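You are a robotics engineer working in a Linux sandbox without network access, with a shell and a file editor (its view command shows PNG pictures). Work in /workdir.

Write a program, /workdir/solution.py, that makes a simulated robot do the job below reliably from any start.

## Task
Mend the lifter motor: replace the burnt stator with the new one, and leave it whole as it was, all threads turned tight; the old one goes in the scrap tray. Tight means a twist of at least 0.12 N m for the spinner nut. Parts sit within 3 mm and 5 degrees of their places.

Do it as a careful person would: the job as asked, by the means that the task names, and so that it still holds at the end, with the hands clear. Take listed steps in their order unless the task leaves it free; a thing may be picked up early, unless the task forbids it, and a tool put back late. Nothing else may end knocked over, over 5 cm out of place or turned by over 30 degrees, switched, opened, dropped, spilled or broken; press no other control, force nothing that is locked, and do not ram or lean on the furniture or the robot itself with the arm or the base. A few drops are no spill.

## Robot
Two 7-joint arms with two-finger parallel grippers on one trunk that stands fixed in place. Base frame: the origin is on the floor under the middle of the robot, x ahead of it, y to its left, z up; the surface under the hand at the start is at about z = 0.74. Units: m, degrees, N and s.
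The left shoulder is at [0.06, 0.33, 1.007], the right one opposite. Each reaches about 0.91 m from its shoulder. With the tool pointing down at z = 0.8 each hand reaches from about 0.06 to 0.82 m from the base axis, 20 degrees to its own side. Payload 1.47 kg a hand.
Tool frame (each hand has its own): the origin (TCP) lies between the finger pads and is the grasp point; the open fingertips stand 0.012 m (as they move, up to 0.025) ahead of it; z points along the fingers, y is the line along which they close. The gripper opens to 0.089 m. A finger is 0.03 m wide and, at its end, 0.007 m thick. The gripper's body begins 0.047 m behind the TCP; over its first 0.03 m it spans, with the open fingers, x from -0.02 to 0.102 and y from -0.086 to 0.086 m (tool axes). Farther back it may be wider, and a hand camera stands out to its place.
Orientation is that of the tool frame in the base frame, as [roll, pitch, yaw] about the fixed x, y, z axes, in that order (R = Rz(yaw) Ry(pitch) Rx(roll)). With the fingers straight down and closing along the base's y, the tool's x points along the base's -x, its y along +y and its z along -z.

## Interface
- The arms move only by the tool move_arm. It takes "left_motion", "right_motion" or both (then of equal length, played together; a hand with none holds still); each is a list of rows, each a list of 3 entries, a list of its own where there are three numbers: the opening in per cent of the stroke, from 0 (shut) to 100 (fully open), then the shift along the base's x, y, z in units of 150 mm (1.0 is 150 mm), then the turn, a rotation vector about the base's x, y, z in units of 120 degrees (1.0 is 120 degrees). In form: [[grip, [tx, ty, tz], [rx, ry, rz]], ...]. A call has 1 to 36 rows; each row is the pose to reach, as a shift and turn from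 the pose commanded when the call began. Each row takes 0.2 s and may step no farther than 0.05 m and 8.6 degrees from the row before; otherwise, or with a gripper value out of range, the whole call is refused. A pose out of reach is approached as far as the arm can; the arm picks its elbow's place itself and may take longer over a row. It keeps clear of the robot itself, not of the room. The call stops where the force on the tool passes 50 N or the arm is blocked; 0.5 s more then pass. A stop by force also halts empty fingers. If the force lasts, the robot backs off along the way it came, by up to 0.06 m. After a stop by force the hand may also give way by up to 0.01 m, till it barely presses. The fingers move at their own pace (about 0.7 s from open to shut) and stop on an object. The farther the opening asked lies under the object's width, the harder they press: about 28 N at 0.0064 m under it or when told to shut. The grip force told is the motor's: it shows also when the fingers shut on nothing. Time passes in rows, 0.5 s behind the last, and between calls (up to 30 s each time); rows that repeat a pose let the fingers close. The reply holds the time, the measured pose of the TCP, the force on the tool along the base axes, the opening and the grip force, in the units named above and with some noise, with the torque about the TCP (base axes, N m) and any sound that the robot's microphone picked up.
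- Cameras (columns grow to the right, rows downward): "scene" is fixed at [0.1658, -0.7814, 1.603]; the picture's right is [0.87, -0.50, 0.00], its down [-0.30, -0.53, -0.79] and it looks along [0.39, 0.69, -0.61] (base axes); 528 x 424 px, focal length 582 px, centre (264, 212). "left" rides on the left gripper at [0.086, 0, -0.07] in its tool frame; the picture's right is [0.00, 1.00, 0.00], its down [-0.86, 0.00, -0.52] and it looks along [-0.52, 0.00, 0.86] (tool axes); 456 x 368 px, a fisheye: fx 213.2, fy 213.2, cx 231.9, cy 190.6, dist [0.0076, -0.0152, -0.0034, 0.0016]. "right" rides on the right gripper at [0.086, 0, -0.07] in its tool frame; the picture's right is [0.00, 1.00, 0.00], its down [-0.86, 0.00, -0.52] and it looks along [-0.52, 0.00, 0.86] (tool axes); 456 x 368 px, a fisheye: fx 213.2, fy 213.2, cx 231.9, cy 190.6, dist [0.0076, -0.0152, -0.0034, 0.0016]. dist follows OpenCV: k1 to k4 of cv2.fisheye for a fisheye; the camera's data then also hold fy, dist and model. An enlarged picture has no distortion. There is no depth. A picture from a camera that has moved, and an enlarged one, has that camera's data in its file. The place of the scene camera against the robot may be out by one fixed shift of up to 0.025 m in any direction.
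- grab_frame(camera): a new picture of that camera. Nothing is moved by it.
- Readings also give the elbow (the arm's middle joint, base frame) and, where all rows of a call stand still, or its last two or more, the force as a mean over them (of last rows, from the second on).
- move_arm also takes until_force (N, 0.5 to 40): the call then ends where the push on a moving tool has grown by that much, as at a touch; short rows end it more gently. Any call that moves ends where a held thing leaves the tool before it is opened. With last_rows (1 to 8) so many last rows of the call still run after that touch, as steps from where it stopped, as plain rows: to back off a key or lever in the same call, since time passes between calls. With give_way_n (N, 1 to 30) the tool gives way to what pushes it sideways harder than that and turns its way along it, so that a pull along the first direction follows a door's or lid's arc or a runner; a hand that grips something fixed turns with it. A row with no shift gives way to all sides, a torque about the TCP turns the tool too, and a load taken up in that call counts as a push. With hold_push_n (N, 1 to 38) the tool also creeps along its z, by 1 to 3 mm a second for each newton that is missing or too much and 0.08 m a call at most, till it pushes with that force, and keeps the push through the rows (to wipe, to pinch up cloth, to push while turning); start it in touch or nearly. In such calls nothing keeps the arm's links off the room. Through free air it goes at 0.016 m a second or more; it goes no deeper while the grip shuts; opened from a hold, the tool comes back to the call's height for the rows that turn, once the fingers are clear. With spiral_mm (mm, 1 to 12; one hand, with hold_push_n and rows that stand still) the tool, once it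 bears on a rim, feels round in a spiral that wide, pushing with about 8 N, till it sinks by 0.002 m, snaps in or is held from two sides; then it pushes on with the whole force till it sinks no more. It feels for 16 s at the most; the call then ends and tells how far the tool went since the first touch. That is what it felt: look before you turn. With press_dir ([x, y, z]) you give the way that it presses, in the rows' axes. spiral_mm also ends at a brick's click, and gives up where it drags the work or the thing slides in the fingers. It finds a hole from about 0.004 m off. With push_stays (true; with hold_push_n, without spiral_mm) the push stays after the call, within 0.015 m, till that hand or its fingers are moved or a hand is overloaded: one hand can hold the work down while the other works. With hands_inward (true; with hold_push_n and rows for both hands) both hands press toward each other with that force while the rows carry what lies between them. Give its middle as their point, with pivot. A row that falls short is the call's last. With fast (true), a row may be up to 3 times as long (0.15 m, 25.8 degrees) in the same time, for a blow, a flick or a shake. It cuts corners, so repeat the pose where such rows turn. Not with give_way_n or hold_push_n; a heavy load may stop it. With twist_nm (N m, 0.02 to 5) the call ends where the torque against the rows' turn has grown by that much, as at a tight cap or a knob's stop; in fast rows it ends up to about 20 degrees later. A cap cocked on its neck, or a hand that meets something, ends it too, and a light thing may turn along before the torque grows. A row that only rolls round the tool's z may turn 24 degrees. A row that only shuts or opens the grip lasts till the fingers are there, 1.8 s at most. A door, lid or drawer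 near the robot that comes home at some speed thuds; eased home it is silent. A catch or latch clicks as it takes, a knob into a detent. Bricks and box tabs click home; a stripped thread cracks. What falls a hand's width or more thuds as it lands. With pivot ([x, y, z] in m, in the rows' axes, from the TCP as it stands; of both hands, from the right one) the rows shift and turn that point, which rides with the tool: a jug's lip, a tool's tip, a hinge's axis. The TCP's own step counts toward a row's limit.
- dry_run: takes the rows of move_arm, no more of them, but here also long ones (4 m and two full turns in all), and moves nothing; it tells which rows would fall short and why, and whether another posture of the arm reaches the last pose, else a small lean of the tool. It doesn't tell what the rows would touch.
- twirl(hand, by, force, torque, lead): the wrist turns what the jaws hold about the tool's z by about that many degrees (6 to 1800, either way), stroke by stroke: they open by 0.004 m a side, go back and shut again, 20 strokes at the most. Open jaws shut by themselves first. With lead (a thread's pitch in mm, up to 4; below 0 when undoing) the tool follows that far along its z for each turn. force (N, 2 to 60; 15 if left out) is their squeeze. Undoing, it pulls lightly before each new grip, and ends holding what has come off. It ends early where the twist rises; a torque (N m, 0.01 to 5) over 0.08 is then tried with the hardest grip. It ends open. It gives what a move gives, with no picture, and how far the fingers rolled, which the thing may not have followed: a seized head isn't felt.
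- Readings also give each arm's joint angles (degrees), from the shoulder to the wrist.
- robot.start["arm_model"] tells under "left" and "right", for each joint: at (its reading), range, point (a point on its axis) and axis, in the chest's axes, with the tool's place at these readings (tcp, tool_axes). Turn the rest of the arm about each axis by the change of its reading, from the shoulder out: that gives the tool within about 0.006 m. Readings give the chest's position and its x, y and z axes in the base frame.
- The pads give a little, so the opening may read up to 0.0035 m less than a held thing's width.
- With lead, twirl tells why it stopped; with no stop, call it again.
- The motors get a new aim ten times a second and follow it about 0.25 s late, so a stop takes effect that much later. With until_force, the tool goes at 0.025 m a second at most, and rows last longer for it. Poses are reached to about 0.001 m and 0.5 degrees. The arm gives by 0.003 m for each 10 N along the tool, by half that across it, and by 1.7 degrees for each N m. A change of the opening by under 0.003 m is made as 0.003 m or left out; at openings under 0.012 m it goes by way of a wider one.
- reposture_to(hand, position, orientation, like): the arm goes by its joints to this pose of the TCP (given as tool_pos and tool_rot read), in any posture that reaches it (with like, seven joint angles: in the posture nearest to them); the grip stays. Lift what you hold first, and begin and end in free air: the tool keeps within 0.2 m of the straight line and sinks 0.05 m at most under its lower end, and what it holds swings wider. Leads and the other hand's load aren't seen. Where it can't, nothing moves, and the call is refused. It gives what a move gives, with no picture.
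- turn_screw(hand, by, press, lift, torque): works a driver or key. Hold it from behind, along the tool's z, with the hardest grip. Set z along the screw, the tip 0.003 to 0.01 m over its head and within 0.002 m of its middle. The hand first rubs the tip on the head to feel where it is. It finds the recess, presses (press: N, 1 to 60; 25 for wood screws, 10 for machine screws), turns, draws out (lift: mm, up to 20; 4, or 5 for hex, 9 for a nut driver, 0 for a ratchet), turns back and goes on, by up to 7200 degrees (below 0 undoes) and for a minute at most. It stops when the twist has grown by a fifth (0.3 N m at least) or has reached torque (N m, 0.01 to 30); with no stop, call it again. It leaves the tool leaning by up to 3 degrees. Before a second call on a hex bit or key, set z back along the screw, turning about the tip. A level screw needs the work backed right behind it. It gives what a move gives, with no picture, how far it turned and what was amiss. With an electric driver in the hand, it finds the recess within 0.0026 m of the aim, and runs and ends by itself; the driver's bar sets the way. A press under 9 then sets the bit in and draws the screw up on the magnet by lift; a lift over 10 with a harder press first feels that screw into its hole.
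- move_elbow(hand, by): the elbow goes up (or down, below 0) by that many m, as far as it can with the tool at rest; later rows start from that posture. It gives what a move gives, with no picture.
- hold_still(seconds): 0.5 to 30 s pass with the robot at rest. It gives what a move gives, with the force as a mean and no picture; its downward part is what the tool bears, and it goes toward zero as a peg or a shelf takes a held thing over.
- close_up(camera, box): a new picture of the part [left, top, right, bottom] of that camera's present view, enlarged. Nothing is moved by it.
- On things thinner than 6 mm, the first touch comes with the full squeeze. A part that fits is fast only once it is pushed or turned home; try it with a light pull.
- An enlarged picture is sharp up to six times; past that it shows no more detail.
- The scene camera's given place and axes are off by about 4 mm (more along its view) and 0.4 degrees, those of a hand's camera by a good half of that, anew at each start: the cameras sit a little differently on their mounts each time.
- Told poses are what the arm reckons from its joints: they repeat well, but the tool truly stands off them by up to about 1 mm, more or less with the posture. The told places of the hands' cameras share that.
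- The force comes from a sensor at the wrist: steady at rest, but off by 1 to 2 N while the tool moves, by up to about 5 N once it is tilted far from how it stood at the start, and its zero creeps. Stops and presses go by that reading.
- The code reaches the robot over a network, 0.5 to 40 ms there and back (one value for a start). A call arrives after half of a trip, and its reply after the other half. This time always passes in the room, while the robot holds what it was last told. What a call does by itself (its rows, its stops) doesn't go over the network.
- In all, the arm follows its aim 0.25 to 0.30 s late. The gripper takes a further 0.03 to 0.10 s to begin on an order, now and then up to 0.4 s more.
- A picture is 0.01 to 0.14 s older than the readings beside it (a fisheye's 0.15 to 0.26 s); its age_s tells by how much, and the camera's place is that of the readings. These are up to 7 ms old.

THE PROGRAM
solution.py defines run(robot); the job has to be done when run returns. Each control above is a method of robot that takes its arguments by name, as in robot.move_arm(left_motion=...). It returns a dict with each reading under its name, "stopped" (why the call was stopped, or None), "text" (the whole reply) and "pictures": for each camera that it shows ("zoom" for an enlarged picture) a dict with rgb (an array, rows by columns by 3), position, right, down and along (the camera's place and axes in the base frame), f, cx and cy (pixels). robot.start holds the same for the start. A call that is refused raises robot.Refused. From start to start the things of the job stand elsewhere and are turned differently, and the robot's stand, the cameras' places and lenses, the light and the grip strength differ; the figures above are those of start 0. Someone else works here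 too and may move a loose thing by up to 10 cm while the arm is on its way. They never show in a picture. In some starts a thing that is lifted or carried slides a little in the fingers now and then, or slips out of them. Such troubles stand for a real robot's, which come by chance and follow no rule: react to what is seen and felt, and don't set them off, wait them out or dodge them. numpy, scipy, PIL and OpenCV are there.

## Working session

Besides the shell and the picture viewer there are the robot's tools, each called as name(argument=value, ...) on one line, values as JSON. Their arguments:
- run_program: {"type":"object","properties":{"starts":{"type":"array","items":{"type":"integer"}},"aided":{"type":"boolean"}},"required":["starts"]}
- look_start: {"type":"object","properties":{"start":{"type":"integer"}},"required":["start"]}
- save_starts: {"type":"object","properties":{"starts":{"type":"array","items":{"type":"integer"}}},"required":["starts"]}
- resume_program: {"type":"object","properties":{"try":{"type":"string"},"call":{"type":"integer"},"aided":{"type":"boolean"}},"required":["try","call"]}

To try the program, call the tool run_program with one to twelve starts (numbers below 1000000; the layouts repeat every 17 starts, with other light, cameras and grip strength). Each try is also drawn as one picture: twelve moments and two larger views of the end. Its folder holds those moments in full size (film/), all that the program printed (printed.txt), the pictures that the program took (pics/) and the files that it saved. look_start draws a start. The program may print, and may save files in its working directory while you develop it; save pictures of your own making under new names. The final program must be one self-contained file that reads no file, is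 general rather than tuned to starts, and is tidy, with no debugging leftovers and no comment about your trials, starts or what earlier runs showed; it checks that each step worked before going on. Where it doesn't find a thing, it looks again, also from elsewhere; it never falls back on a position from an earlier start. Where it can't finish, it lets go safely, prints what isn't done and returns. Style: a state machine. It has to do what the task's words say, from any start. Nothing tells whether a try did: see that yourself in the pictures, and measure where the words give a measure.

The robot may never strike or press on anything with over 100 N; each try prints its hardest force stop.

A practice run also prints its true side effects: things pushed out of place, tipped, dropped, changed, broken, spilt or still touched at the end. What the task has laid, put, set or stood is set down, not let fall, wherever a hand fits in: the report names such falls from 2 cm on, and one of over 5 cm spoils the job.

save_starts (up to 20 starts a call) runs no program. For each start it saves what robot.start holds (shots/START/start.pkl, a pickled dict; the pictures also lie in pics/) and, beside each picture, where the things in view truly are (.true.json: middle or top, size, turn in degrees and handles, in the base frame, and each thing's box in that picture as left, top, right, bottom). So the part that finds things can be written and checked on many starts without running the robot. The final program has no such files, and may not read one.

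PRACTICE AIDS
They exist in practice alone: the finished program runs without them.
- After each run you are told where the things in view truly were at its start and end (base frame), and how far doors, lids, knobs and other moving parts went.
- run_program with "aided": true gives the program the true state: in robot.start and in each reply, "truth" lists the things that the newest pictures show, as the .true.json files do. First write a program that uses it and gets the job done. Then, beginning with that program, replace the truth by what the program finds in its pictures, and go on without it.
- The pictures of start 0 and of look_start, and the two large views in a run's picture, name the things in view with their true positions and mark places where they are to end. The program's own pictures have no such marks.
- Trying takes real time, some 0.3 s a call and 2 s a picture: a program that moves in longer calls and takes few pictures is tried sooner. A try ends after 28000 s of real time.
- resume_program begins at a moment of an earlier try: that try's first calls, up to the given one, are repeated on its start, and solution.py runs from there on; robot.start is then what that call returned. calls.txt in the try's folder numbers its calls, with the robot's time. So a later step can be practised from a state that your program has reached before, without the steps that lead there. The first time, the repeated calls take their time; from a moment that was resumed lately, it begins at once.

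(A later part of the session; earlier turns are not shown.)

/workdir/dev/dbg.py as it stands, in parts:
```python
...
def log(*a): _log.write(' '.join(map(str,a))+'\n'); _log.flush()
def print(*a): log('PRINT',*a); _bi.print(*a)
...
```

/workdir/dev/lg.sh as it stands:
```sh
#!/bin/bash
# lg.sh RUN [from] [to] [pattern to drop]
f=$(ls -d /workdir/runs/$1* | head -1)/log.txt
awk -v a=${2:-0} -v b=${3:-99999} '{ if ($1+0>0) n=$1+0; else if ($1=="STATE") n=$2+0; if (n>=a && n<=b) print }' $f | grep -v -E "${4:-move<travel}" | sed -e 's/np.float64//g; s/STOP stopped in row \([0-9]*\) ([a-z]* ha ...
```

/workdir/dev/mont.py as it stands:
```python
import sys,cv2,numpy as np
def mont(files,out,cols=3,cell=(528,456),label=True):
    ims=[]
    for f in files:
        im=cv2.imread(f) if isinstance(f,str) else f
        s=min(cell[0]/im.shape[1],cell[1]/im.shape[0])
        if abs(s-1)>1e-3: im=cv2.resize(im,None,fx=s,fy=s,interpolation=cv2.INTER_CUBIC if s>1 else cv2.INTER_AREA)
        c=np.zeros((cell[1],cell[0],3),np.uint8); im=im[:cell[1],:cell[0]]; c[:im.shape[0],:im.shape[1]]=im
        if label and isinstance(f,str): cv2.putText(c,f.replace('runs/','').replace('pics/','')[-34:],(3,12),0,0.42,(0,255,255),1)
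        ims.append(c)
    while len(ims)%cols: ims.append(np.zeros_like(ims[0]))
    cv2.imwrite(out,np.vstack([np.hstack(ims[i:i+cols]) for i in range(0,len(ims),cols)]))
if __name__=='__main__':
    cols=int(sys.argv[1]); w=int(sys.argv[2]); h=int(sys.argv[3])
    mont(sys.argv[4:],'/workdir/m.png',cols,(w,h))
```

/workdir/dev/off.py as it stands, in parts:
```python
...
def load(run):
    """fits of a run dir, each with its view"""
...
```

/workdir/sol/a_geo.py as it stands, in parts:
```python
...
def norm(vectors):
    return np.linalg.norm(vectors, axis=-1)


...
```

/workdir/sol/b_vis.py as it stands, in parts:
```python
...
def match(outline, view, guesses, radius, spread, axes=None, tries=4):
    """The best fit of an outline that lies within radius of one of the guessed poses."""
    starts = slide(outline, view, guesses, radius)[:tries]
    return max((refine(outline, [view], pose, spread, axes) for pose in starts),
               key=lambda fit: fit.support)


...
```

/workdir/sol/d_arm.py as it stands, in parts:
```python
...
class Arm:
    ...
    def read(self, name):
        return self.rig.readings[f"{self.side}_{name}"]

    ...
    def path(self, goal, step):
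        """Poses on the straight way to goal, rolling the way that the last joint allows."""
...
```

View /workdir/m.png

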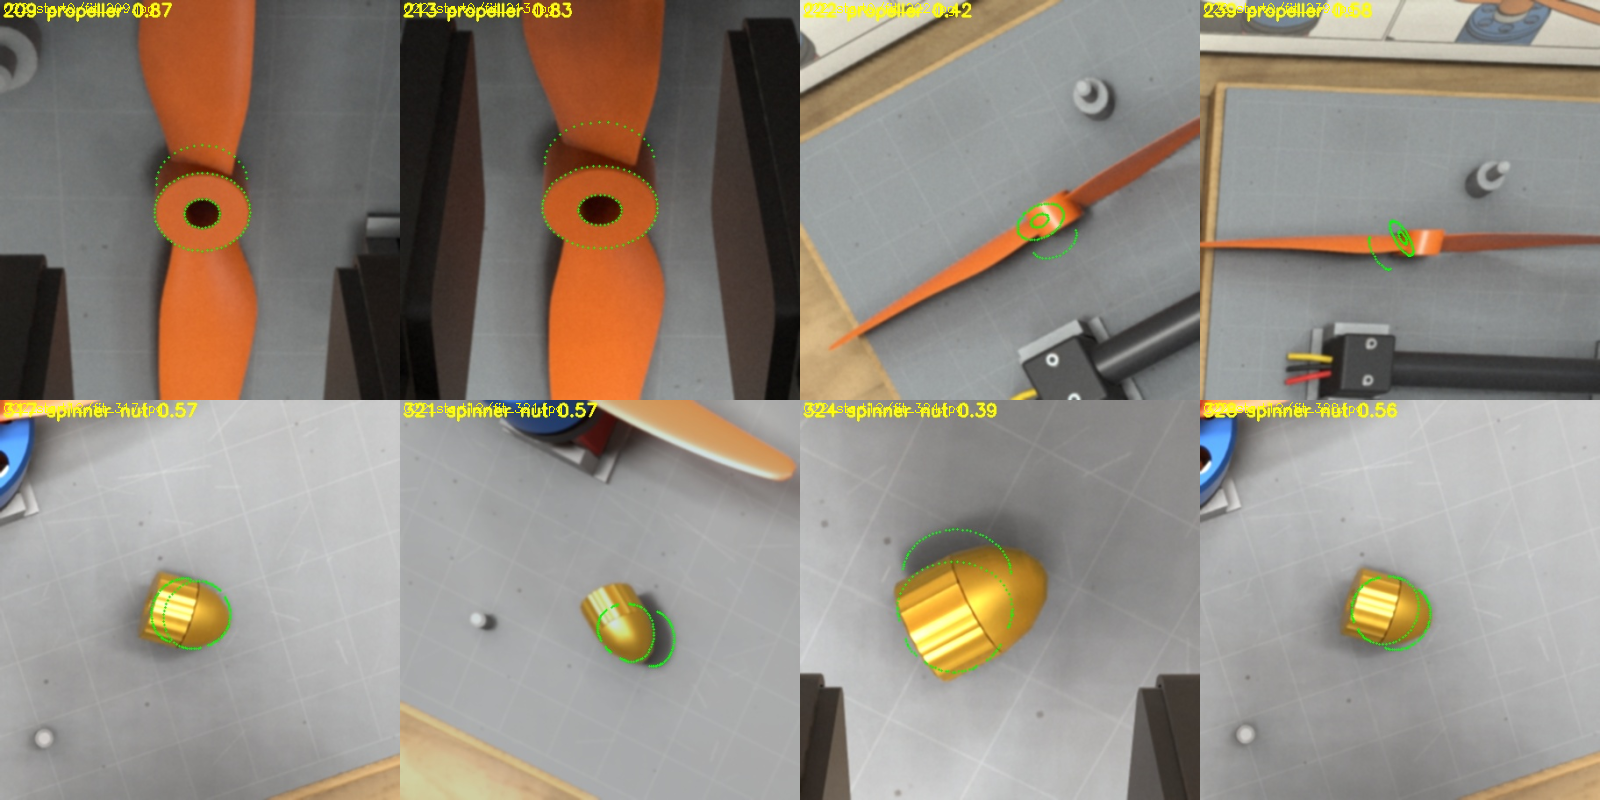

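```bash
cd /workdir && grep -E "STATE|PRINT" runs/022_start8/log.txt | cut -c1-120; W=250 dev/lg.sh 022_start8 36 56 "move<travel|move<reach"
```

```text
STATE 0 SURVEY scrap tray t 0.0
STATE 26 UNSCREW spinner nut t 35.3
PRINT Setback while trying to unscrew the spinner nut: the motor came up with the spinner nut.
STATE 51 UNSCREW spinner nut t 196.5
STATE 69 LIFT_OFF washer t 260.0
STATE 84 LIFT_OFF propeller t 292.5
STATE 100 PULL_OFF bell t 323.9
STATE 126 SCRAP burnt stator t 382.2
STATE 144 FIT new stator t 418.6
STATE 164 FIT bell t 451.9
PRINT Setback while trying to fit the bell: the left arm stopped in row 5 (left hand): the held thing left the tool; the
STATE 175 FIT bell t 469.8
PRINT Setback while trying to fit the bell: the bell sits badly in the fingers.
STATE 197 FIT bell t 505.6
PRINT Setback while trying to fit the bell: the bell is no longer where it was.
STATE 204 FIT bell t 516.9
STATE 226 SNAP bell t 551.9
STATE 232 FIT propeller t 565.5
STATE 256 FIT washer t 603.2
STATE 276 FIT spinner nut t 637.2
STATE 297 TIGHTEN spinner nut t 710.9
STATE 312 INSPECT spinner nut t 836.5
PRINT The motor is mended, and the burnt stator lies in the scrap tray.
 36 FIT measure_motor bell 0.39 [0.6399 0.1801 0.7807] tilt 0.3 yaw 0.1 moved [-0.1 -0.2 0.2] err [-0.3 0.1 -0.3] tt 0 yaw -90.0
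 NUT slack 4.0 true [0.822, 0.847]
 38 feel<reach<unscrew L 18 [0.64, 0.1803, 0.8507] [-180.0, -0.2, -15.1] J7 -1.5 F [0.06, 0.08, -0.19] g 0.0296 {'uf': 4} 
 39 twirl<unscrew<_run_code L 0 [0.6402, 0.1802, 0.8517] [179.5, 0.2, 97.4] J7 104.5 F [0.14, 0.09, -0.28] g 0.0296 {'by': (-472.2435587591459), 'force': 30, 'torque': 0.6} ['fingers rolled: -472.0', 'strokes: 4']
 PLAN spinner nut ((28.9), 'left', 'head', -15, 'lean', 0, 'off', 0, 'turn', (0.0))
 42 FIT measure_motor bell 0.41 [0.6402 0.1801 0.7811] tilt 0.2 yaw 0.2 moved [0.3 0. 0.5] err [0.2 0. 0.1] tt 0 yaw -90.0
 NUT slack 4.7 true [0.824, 0.849]
 45 feel<reach<unscrew L 19 [0.6404, 0.1798, 0.8514] [179.9, -0.3, -15.2] J7 -0.6 F [-0.01, -0.16, -0.37] g 0.0296 {'uf': 4} 
 46 twirl<unscrew<_run_code L 0 [0.6398, 0.1804, 0.8579] [180.0, 0.4, 164.5] J7 166.9 F [-0.1, 0.1, -2.5] g 0.0201 {'by': -900, 'force': 30, 'lead': -1.0} STOP it has come off its thread and is still held ['fingers rolled: -360.0', 'strokes: 3']
 47 grip<unscrew<_run_code L 4 [0.6398, 0.1804, 0.8582] [180.0, 0.4, 164.5] J7 166.9 F [-0.08, 0.1, -2.35] g 0.0201 
 48 feel<lift<unscrew L 12 [0.6396, 0.1806, 0.8928] [180.0, 0.4, 164.5] J7 167.9 F [-0.18, 0.02, -2.55] g 0.0201 {'uf': 8} 
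 49 feel<lift<unscrew L 33 [0.6397, 0.1805, 0.8523] [179.9, 0.4, 164.5] J7 166.8 F [-0.3, 0.0, -1.8] g 0.0201 {'uf': 4} TOUCH31
PRINT Setback while trying to unscrew the spinner nut: the motor came up with the spinner nut.
 50 grip<recover<_run_code L 4 [0.6397, 0.1806, 0.8523] [179.9, 0.4, 164.5] J7 166.8 F [-0.19, 0.04, -0.78] g 0.03 
 51 move<recover<_run_code L 4 [0.6402, 0.1803, 0.8919] [179.9, 0.4, 164.5] J7 168.0 F [-0.38, 0.19, -0.37] g 0.03 
STATE 51 UNSCREW spinner nut t 196.5
 PLAN spinner nut ((28.9), 'left', 'head', -15, 'lean', 0, 'off', 0, 'turn', (0.0))
 56 FIT measure_motor bell 0.41 [0.64 0.1802 0.7808] tilt 0.3 yaw -0.1 moved [-0.2 0.1 -0.4] err [-0.1 0.2 -0.2] tt 0 yaw -90.0
 NUT slack 6.3 true [0.825, 0.85]
```

```bash
cd /workdir && W=200 dev/lg.sh 022_start8 175 210 "move<travel|move<reach|lower"; python dev/mont.py 4 400 400 $(ls runs/022_start8/fit_{17[5-9],18?,19?,20[0-9]}.jpg 2>/dev/null | head -12)
```

```text
 175 grip<recover<_run_code L 4 [0.5497, 0.3097, 0.8375] [179.9, 0.0, 0.0] J7 8.3 F [-0.83, 0.24, -1.21] g 0.0186 
STATE 175 FIT bell t 469.8
 179 FIT sight bell 0.94 [0.5459 0.3158 0.7512] tilt 0.4 yaw 129.2 moved [-0.8 0.8 -1.8] err [ 0.8 0.9 -2.8] tt 0 yaw -81.0
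 FOUND bell [0.5459 0.3158 0.7514] tilt 0 was None
 PLAN bell ((24.2), 'left', 'head', 114, 'lean', 0, 'off', 0, 'turn', (0.0))
 181 FIT sight bell 0.87 [0.5452 0.3147 0.7534] tilt 0.3 yaw 129.2 moved [-0.6 -1.1 2.1] err [ 0.2 -0.4 -0.6] tt 0 yaw -81.0
 184 FIT sight bell 0.88 [0.5452 0.3148 0.7536] tilt 0.2 yaw 129.3 moved [0. 0.1 0.1] err [ 0.1 -0.3 -0.4] tt 0 yaw -81.0
 185 feel<reach<take L 15 [0.5451, 0.3147, 0.7824] [179.8, 0.1, 114.2] J7 131.0 F [-0.72, 0.28, -1.31] g 0.0521 {'uf': 4} 
 186 grip<grasp<take L 4 [0.5451, 0.3147, 0.7825] [179.8, 0.1, 114.2] J7 131.0 F [-0.71, 0.22, -1.24] g 0.041 
 187 move<lift<take L 5 [0.5452, 0.3147, 0.837] [179.8, 0.1, 114.2] J7 125.9 F [-0.97, 0.23, -1.5] g 0.041 
 188 FIT measure_hold bell 0.23 [0.5418 0.3256 0.8098] tilt 6.6 yaw 129.2 moved [-3.8 11.7 1.7] err [-2.2 8.2 10.6] tt 0 yaw -78.0
PRINT Setback while trying to fit the bell: the bell sits badly in the fingers.
 191 FIT measure_hold bell 0.26 [0.6136 0.0393 0.7748] tilt 6.6 yaw 90.2 moved [ 3.8 10. -0.1] err [2.9 6.8 8.7] tt 0 yaw -117.0
 194 FIT measure_hold bell 0.26 [0.6157 0.0384 0.7752] tilt 10.0 yaw 89.7 moved [6. 9.1 0.3] err [ 4.6 4.6 10.8] tt 2 yaw -117.0
 197 FIT measure_hold bell 0.27 [0.616 0.039 0.7755] tilt 10.3 yaw 89.7 moved [6.1 9.3 0.5] err [ 4.8 4.1 10.1] tt 2 yaw -117.0
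STATE 197 FIT bell t 505.6
 202 FIT sight bell 0.87 [0.6103 0.027 0.7515] tilt 0.1 yaw 93.0 moved [-1.1 -1.9 -1.6] err [ 1.3 -2. -2.5] tt 0 yaw -117.0
 FOUND bell [0.6103 0.0269 0.7513] tilt 0 was None
 PLAN bell ((23.7), 'left', 'head', 63, 'lean', 0, 'off', 0, 'turn', (0.0))
 204 FIT sight bell 0.10 [0.6146 0.0089 0.7535] tilt 2.4 yaw 113.0 moved [ 4.3 -18. 2.2] err [-77.6 2.8 -0.5] tt 0 yaw -114.0
PRINT Setback while trying to fit the bell: the bell is no longer where it was.
STATE 204 FIT bell t 516.9
 208 FIT sight bell 0.89 [0.6942 0.0044 0.7515] tilt 0.1 yaw 95.7 moved [ 0.9 -3.7 -1.6] err [ 2.1 -2.6 -2.5] tt 0 yaw -114.0
 FOUND bell [0.6942 0.0043 0.7514] tilt 0 was None
 PLAN bell ((33.3), 'left', 'head', -9, 'lean', 15, 'off', -6, 'turn', (0.0))
 210 FIT sight bell 0.94 [0.692 0.0068 0.7536] tilt 0.0 yaw 96.0 moved [-2.2 2.5 2.2] err [ 0. -0.1 -0.4] tt 0 yaw -114.0
```

View /workdir/m.png

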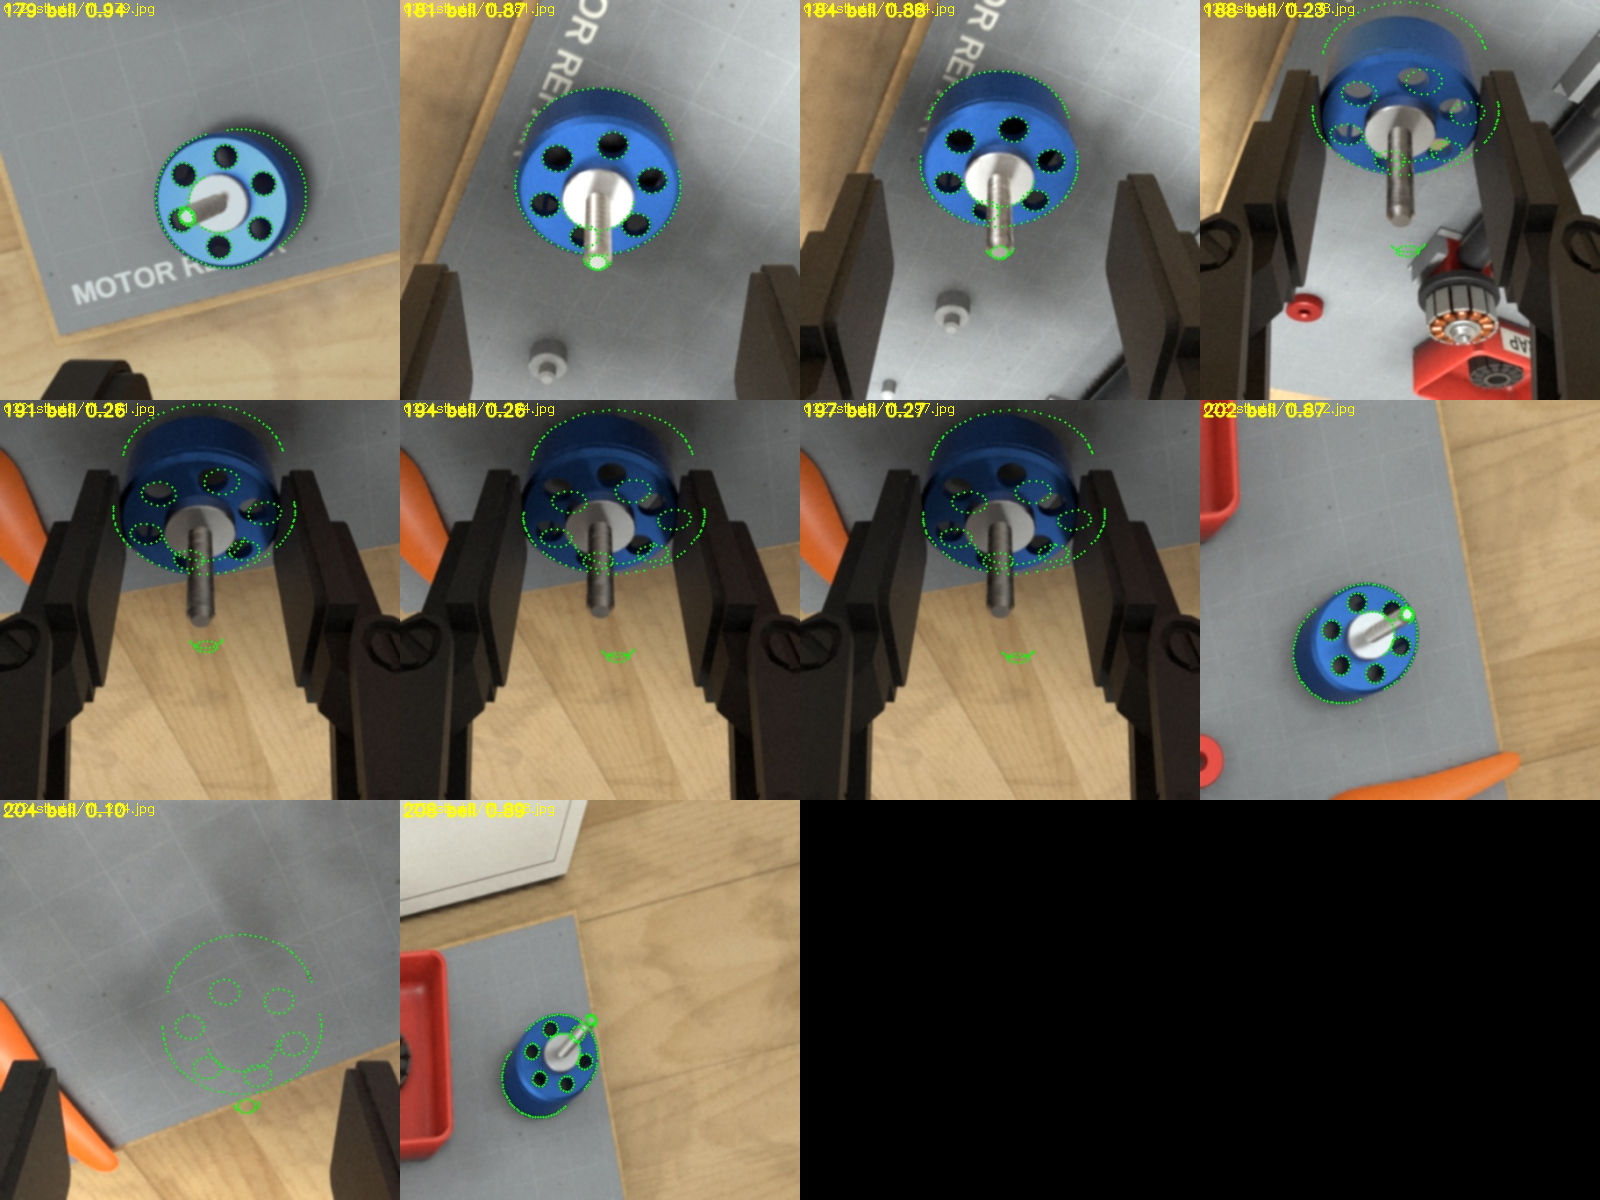

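```bash
cd /workdir && grep -H "FOUND" runs/02[02]*/log.txt | grep -v "was None" | cut -c6-150; echo; grep -H "HOLD" runs/02[02]*/log.txt | awk '{s=$0; gsub(/.*\[/,"",s); gsub(/\].*/,"",s); split(s,a," "); if (a[1]^2+a[2]^2+a[3]^2>4) print}' | cut -c6-120; echo; W=200 dev/lg.sh 022_start9 0 999 | grep -B8 -A1 "PRINT Setback"; grep -E "PRINT|FOUND|held thing" runs/022_start3/log.txt | cut -c1-200
```

```text
022_start0/log.txt:  FOUND propeller [0.6944 0.1472 0.7537] tilt 0 was [ -3. -67.   1.]
022_start0/log.txt:  FOUND propeller [0.6953 0.16   0.756 ] tilt 38 was [ -2. -15.  -1.]
022_start10/log.txt:  FOUND new stator [ 0.6659 -0.0521  0.7528] tilt 0 was [-0.  0.  0.]
022_start12/log.txt:  FOUND new stator [0.5628 0.2802 0.753 ] tilt 0 was [-2.  0.  2.]
022_start12/log.txt:  FOUND propeller [0.6915 0.1801 0.7561] tilt 0 was [-2.  0. -2.]

020_start11/log.txt:  HOLD burnt stator shift [-2.1 -0.1  2.3] turn 0.1
022_start12/log.txt:  HOLD new stator shift [-1.6  0.1  4.6] turn 0.3
022_start12/log.txt:  HOLD new stator shift [0.3 0.1 3.3] turn 0.4
022_start8/log.txt:  HOLD new stator shift [-0.4  0.1  3.9] turn 0.1

 131 move<set_down<scrap L 5 [0.7283, 0.124, 0.8424] [-179.9, 0.9, -91.3] J7 -78.5 F [-0.18, 0.48, 0.06] g 0.0449 
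STATE 131 FIT new stator t 382.8
 PLAN new stator ((17.0), 'right', 'head', 80, 'lean', 15, 'off', -6, 'turn', (0.0))
 136 FIT sight new stator 0.88 [ 0.6894 -0.1515 0.739 ] tilt 0.2 yaw 35.3 moved [ 0.5 0.1 -4. ] err [ 0.3 0.4 -1. ] tt 0 yaw 95.0
 137 move<reach<take R 4 [0.6887, -0.154, 0.8426] [179.9, -14.9, 80.2] J7 -54.0 F [0.1, 0.12, -0.18] g 0.0449 
 138 feel<lower<reach R 14 [0.6889, -0.154, 0.7991] [179.9, -14.9, 80.2] J7 -53.0 F [0.11, 0.07, -0.21] g 0.0449 {'uf': 6} 
 139 FIT sight new stator 0.89 [ 0.6893 -0.1518 0.7389] tilt 0.2 yaw 35.4 moved [-0. -0.1 0.1] err [ 0.3 0.2 -1.1] tt 0 yaw 95.0
 140 feel<reach<take R 15 [0.6892, -0.154, 0.7731] [180.0, -14.9, 80.2] J7 -53.1 F [-0.5, -0.1, 0.5] g 0.0451 {'uf': 4} STOP stopped in row 13 (right hand): the force on the tool change 
PRINT Setback while trying to fit the new stator: the fingers did not get down beside the new stator.
 141 move<recover<_run_code R 5 [0.6892, -0.1538, 0.8428] [179.9, -14.9, 80.2] J7 -53.8 F [-0.15, 0.15, -0.05] g 0.0449 
  FOUND scrap tray [ 0.7733 -0.1132  0.7566] tilt 0 was None
  FOUND new stator [ 0.6832 -0.0365  0.7537] tilt 0 was None
  218 move<travel<stand_back L 8 [0.6545, 0.0556, 0.8701] [179.8, 0.2, -20.4] J7 6.5 F [0.0, 0.2, -0.6] g 0.0  STOP stopped in row 4 (left hand): the held thing left the tool; the commanded pose is no
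PRINT Setback while trying to fit the washer: the left arm stopped in row 4 (left hand): the held thing left the tool; the commanded pose is now the measured one.
  FOUND washer [ 0.6329 -0.0048  0.7529] tilt 0 was None
  251 move<lift<take L 6 [0.6119, 0.0078, 0.8704] [-179.8, -0.2, -29.4] J7 8.2 F [0.13, -0.11, -0.04] g 0.0  STOP stopped in row 6 (left hand): the held thing left the tool; the commanded pose is now 
PRINT Setback while trying to fit the spinner nut: the left arm stopped in row 6 (left hand): the held thing left the tool; the commanded pose is now the measured one.
  FOUND spinner nut [ 0.6059 -0.0019  0.7531] tilt 0 was None
PRINT The motor is mended, and the burnt stator lies in the scrap tray.
```

```bash
cd /workdir && cat > /tmp/mv.py <<'E'
exec(open('dev/off.py').read())
import os
# loose things that moved while not held, and all poses after slips
for d in sorted(glob.glob('/workdir/runs/02[02]*')):
    if not os.path.exists(d+'/dbg.pkl'): continue
    snap,fits=pickle.load(open(d+'/dbg.pkl','rb'))
    last={}
    for f in fits:
        for k,o in f['truth'].items():
            if k not in('new stator','lifter propeller','propeller washer','motor bell','spinner nut','scrap tray','burnt stator'): continue
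            c=np.array(o['centre'])
            if k in last and abs(c[2]-last[k][0][2])<0.016 and c[2]<0.78 and 0.015<norm(c-last[k][0])<0.13 and f['by']!='measure_hold' and last[k][2]!='measure_hold':
                print(d[-11:],f['n'],k,last[k][0],'->',c,'tilt',o['tilt'],'yaw',last[k][1],o['yaw'],'rel motor',np.round((c-snap[max(snap)]['motor'][0])[:2]*1000))
            last[k]=(c,o['yaw'],f['by'])
E
python /tmp/mv.py; python dev/mont.py 3 450 450 runs/022_start9/fit_13[69].jpg runs/022_start9/fit_14[6-9].jpg
```

```text
/020_start0 93 lifter propeller [0.69  0.081 0.759] -> [0.672 0.135 0.759] tilt 0 yaw -89.0 -91.0 rel motor [ 32. 105.]
020_start13 123 lifter propeller [0.65  0.14  0.759] -> [0.643 0.188 0.759] tilt 0 yaw -89.0 -94.0 rel motor [-48. 107.]
/020_start2 188 motor bell [0.596 0.251 0.777] -> [0.605 0.224 0.777] tilt 0 yaw -73.0 -65.0 rel motor [-85. 144.]
/022_start0 154 new stator [ 0.596 -0.175  0.761] -> [ 0.603 -0.233  0.747] tilt 180 yaw 148.0 -144.0 rel motor [ -38. -263.]
/022_start8 204 motor bell [0.609 0.029 0.777] -> [0.692 0.007 0.777] tilt 0 yaw -117.0 -114.0 rel motor [  52. -173.]
```

View /workdir/m.png

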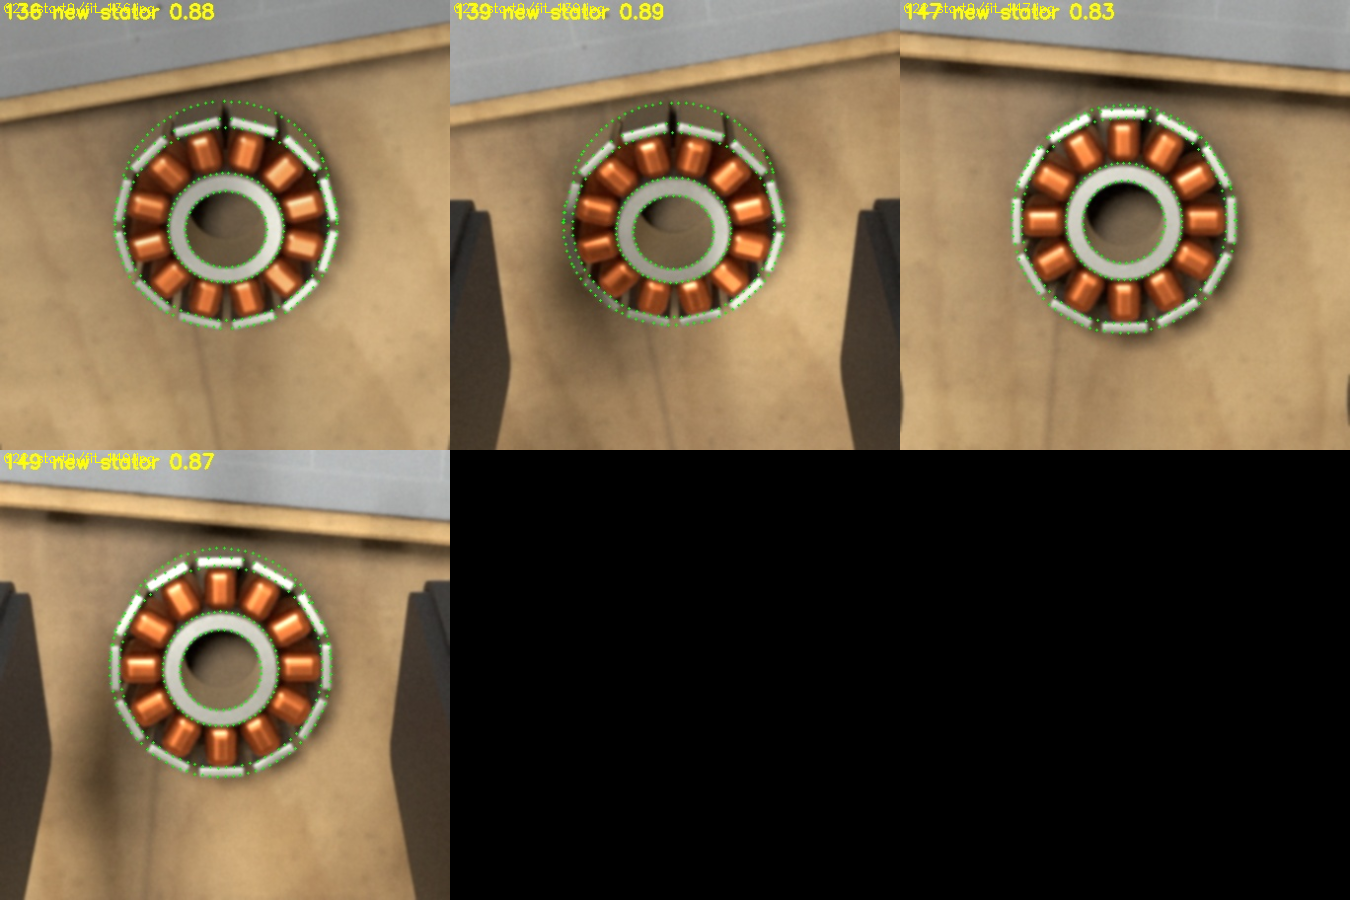

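```bash
cd /workdir && cat > /tmp/a.py <<'E'
exec(open('dev/off.py').read())
fs=[f for f in load('022_start0') if f['name']=='new stator']
ims=[]
for f in fs:
    print(f['n'],f['by'],f['truth']['new stator']['tilt'])
    cv2.imwrite('/tmp/s_%d.png'%f['n'],np.clip(f['view'].rgb[:,:,::-1],0,255).astype(np.uint8))
print(fs[-1]['truth']['new stator']); print(fs[-1]['truth']['propeller washer'])
E
python /tmp/a.py; ls /tmp/s_*; python dev/mont.py 4 420 420 /tmp/s_1[3-9]*.png; cat runs/022_start0/printed.txt | head -3; ls runs/022_start0
```

```text
27 sight 0
142 sight 0
145 sight 0
154 sight 180
155 sight 180
159 sight 180
161 sight 180
164 sight 180
169 measure_hold 180
173 measure_hold 180
191 measure_motor 180
{'name': 'new stator', 'centre': [0.641, 0.03, 0.785], 'size': [0.035, 0.035, 0.014], 'yaw': -119.0, 'tilt': 180, 'foot_top_z': [0.778, 0.792]}
{'name': 'propeller washer', 'centre': [0.551, -0.08, 0.757], 'size': [0.022, 0.022, 0.006], 'yaw': -106.0, 'tilt': 0, 'foot_top_z': [0.754, 0.76]}
/tmp/s_142.png
/tmp/s_145.png
/tmp/s_154.png
/tmp/s_155.png
/tmp/s_159.png
/tmp/s_161.png
/tmp/s_164.png
/tmp/s_169.png
/tmp/s_173.png
/tmp/s_191.png
/tmp/s_27.png
Setback while trying to fit the new stator: the right arm stopped in row 5 (right hand): the held thing left the tool; the commanded pose is now the measured one.
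Setback while trying to fit the propeller: the fingers did not get hold of the propeller.
Setback while trying to fit the propeller: no hand has room to take the propeller.
calls.txt
dbg.pkl
film
film.png
fit_003.jpg
fit_006.jpg
fit_009.jpg
fit_011.jpg
fit_019.jpg
fit_025.jpg
fit_027.jpg
fit_030.jpg
fit_038.jpg
fit_045.jpg
fit_052.jpg
fit_055.jpg
fit_062.jpg
fit_066.jpg
fit_069.jpg
fit_076.jpg
fit_082.jpg
fit_085.jpg
fit_092.jpg
fit_099.jpg
fit_105.jpg
fit_111.jpg
fit_120.jpg
fit_125.jpg
fit_127.jpg
fit_130.jpg
fit_138.jpg
fit_142.jpg
fit_145.jpg
fit_154.jpg
fit_155.jpg
fit_159.jpg
fit_161.jpg
fit_164.jpg
fit_169.jpg
fit_171.jpg
fit_173.jpg
fit_182.jpg
fit_185.jpg
fit_189.jpg
fit_191.jpg
fit_193.jpg
fit_199.jpg
fit_209.jpg
fit_213.jpg
fit_222.jpg
fit_229.jpg
fit_232.jpg
fit_239.jpg
log.txt
pics
printed.txt
solution.py
```

View /workdir/m.png

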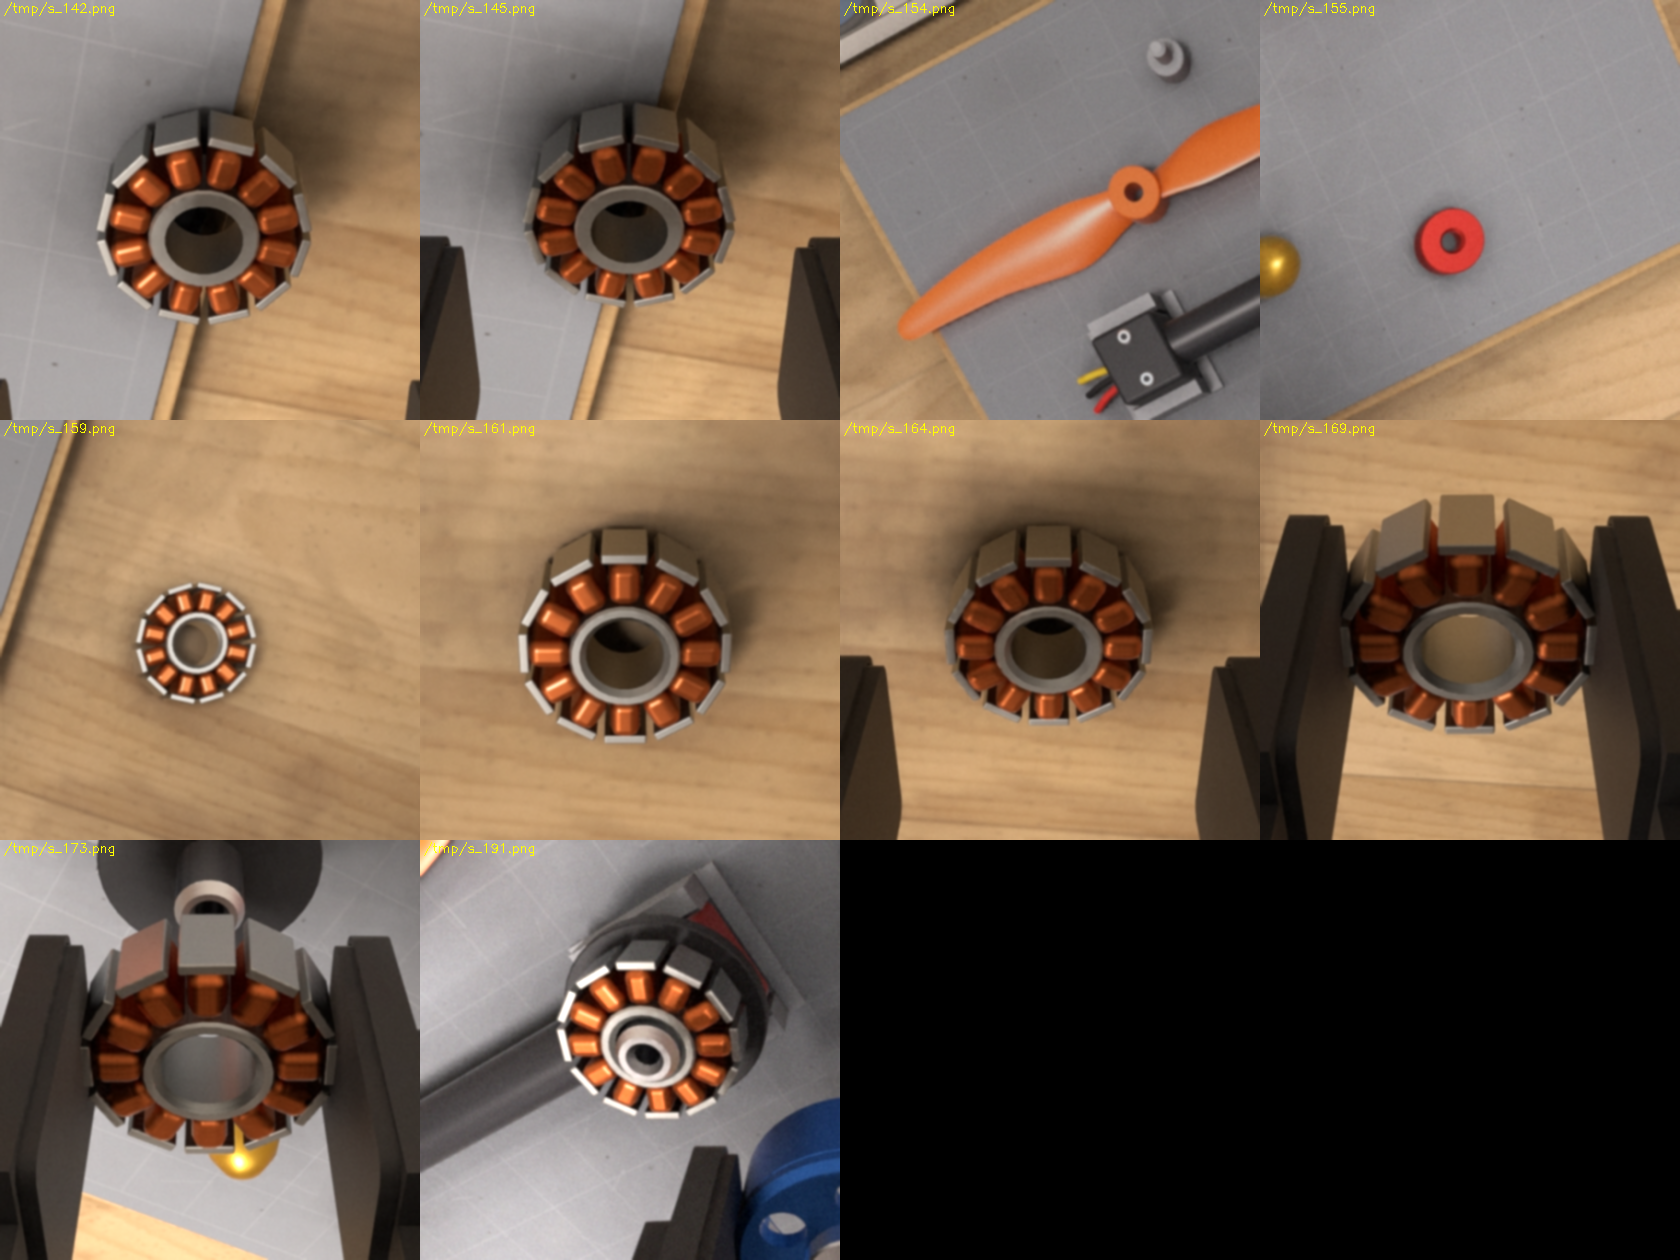

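```bash
cd /workdir && cat > /tmp/a.py <<'E'
exec(open('dev/off.py').read())
from collections import defaultdict
S=defaultdict(list)
for d in sorted(glob.glob('/workdir/runs/022*')):
    for l in open(d+'/log.txt'):
        w=l.split()
        if len(w)>3 and w[1]=='FIT':
            import re
            m=re.match(r'\s*\d+ FIT (\S+) (.*?) (\d\.\d\d) ',l); e=re.search(r'err \[(.*?)\]',l)
            good=e is None or norm(np.array(e.group(1).split(),float))<6
            tt=re.search(r'true tilt (\d+)',l)
            if tt and 45<int(tt.group(1))<170: good=False
            S[m.group(1),m.group(2),good].append(float(m.group(3)))
for k in sorted(S): v=np.array(S[k]); print(k,len(v),np.round(np.percentile(v,[0,5,50,100]),2))
E
python /tmp/a.py
```

```text
('calibrate', 'finger', True) 22 [0.88 0.91 1.   1.  ]
('find_motor', 'board', True) 11 [0.88 0.88 0.93 0.98]
('measure_hold', 'bell', np.False_) 4 [0.23 0.23 0.26 0.27]
('measure_hold', 'bell', np.True_) 44 [0.56 0.57 0.72 0.96]
('measure_hold', 'burnt stator', np.True_) 22 [0.69 0.7  0.78 0.87]
('measure_hold', 'new stator', np.True_) 25 [0.67 0.68 0.75 0.81]
('measure_hold', 'propeller', np.True_) 42 [0.57 0.64 0.74 0.82]
('measure_hold', 'spinner nut', np.True_) 40 [0.68 0.68 0.73 0.83]
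('measure_hold', 'washer', np.True_) 43 [0.57 0.62 0.71 0.79]
('measure_motor', 'bell', np.True_) 156 [0.39 0.41 0.52 1.  ]
('measure_motor', 'burnt stator', np.True_) 11 [0.65 0.65 0.71 0.79]
('measure_motor', 'new stator', np.True_) 11 [0.85 0.86 0.9  0.92]
('measure_motor', 'post', True) 12 [0.9  0.91 0.99 1.  ]
('sight', 'bell', np.False_) 1 [0.1 0.1 0.1 0.1]
('sight', 'bell', np.True_) 40 [0.41 0.44 0.87 0.94]
('sight', 'new stator', np.False_) 14 [0.06 0.09 0.3  0.84]
('sight', 'new stator', np.True_) 44 [0.8  0.83 0.89 0.96]
('sight', 'propeller', False) 5 [0.09 0.12 0.42 0.58]
('sight', 'propeller', np.True_) 24 [0.82 0.83 0.88 0.95]
('sight', 'scrap tray', np.False_) 1 [0.11 0.11 0.11 0.11]
('sight', 'scrap tray', np.True_) 23 [0.46 0.6  0.74 0.98]
('sight', 'spinner nut', False) 11 [0.37 0.38 0.56 0.66]
('sight', 'spinner nut', np.True_) 23 [0.87 0.9  0.95 0.97]
('sight', 'washer', np.True_) 23 [0.79 0.81 0.9  0.96]
```

```bash
cd /workdir && grep -H "FIT sight" runs/022*/log.txt | grep -E "new stator 0.[4-9]|scrap tray 0.[1-6]" | awk '{s=$0; gsub(/.*err \[/,"",s); gsub(/\].*/,"",s); split(s,a," "); if (a[1]^2+a[2]^2+a[3]^2>30 || $0 ~ /tray/) print}' | cut -c9-190; python dev/mont.py 4 400 400 $(grep -H "FIT sight" runs/022*/log.txt | grep -E "scrap tray 0.[1-6]" | awk -F'[: ]+' '{sub(/log.txt/,"",$1); printf "%sfit_%03d.jpg ",$1,$2}' | cut -d' ' -f1-8)
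```

```text
_start10/log.txt:  129 FIT sight scrap tray 0.68 [0.7824 0.1155 0.7537] tilt 0.0 yaw 37.4 moved [ 0.8  0.5 -3.4] err [ 0.4  0.5 -0.3] true tilt 0 yaw -143.0
_start12/log.txt:  126 FIT sight scrap tray 0.66 [ 0.6436 -0.098   0.7487] tilt 15.4 yaw -176.7 moved [-1.5 -3.2 -4. ] err [-0.4 -0.2 -0.7] true tilt 15 yaw -177.0
_start12/log.txt:  194 FIT sight new stator 0.48 [ 0.643  -0.0661  0.7545] tilt 40.9 yaw 179.9 moved [-3.7 11.3  0.2] err [  82.9 -350.7   -1.2] true tilt 0 yaw 75.0
_start13/log.txt:  28 FIT sight new stator 0.88 [ 0.6801 -0.1337  0.7534] tilt 32.4 yaw 4.9 moved [-1.1  7.7 -1.1] err [-1.9  3.5  4.3] true tilt 32 yaw 50.0
_start16/log.txt:  124 FIT sight scrap tray 0.66 [ 0.7347 -0.0653  0.753 ] tilt 0.4 yaw 161.4 moved [ 0.5 -2.1 -0.4] err [ 0.7 -0.2 -1.1] true tilt 0 yaw -19.0
_start3/log.txt:  126 FIT sight scrap tray 0.59 [ 0.7729 -0.1135  0.7535] tilt 0.5 yaw 12.4 moved [-0.5 -0.3 -3.1] err [-0.   0.6 -0.5] true tilt 0 yaw 12.0
_start5/log.txt:  24 FIT sight scrap tray 0.46 [ 0.7275 -0.1537  0.7509] tilt 12.6 yaw 173.5 moved [ -1.8 -11.1  -2.4] err [-1.3  0.4  1.6] true tilt 11 yaw -16.0
_start5/log.txt:  25 FIT sight scrap tray 0.11 [0.715  0.0839 0.7599] tilt 27.6 yaw 93.3 moved [13.6  4.1  6.6] err [ -8.5 235.6   9.5] true tilt 11 yaw -16.0
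_start5/log.txt:  29 FIT sight scrap tray 0.69 [ 0.726  -0.1511  0.7528] tilt 11.8 yaw 163.6 moved [-3.3  3.7 -0.5] err [-0.9  2.5  3.6] true tilt 11 yaw -16.0
_start5/log.txt:  132 FIT sight scrap tray 0.66 [ 0.7273 -0.1529  0.7488] tilt 11.2 yaw 164.3 moved [ 1.4 -1.8 -4. ] err [ 0.3  1.8 -0.4] true tilt 11 yaw -15.0
_start9/log.txt:  26 FIT sight new stator 0.84 [ 0.6862 -0.1461  0.749 ] tilt 3.6 yaw 33.7 moved [-1.1  1.3 -4.9] err [-2.6  5.5  8.9] true tilt 0 yaw 95.0
_start9/log.txt:  125 FIT sight scrap tray 0.66 [0.7286 0.1234 0.7533] tilt 0.2 yaw 178.2 moved [ 1.   1.2 -2.9] err [ 0.6 -0.7 -0.7] true tilt 0 yaw 179.0
```

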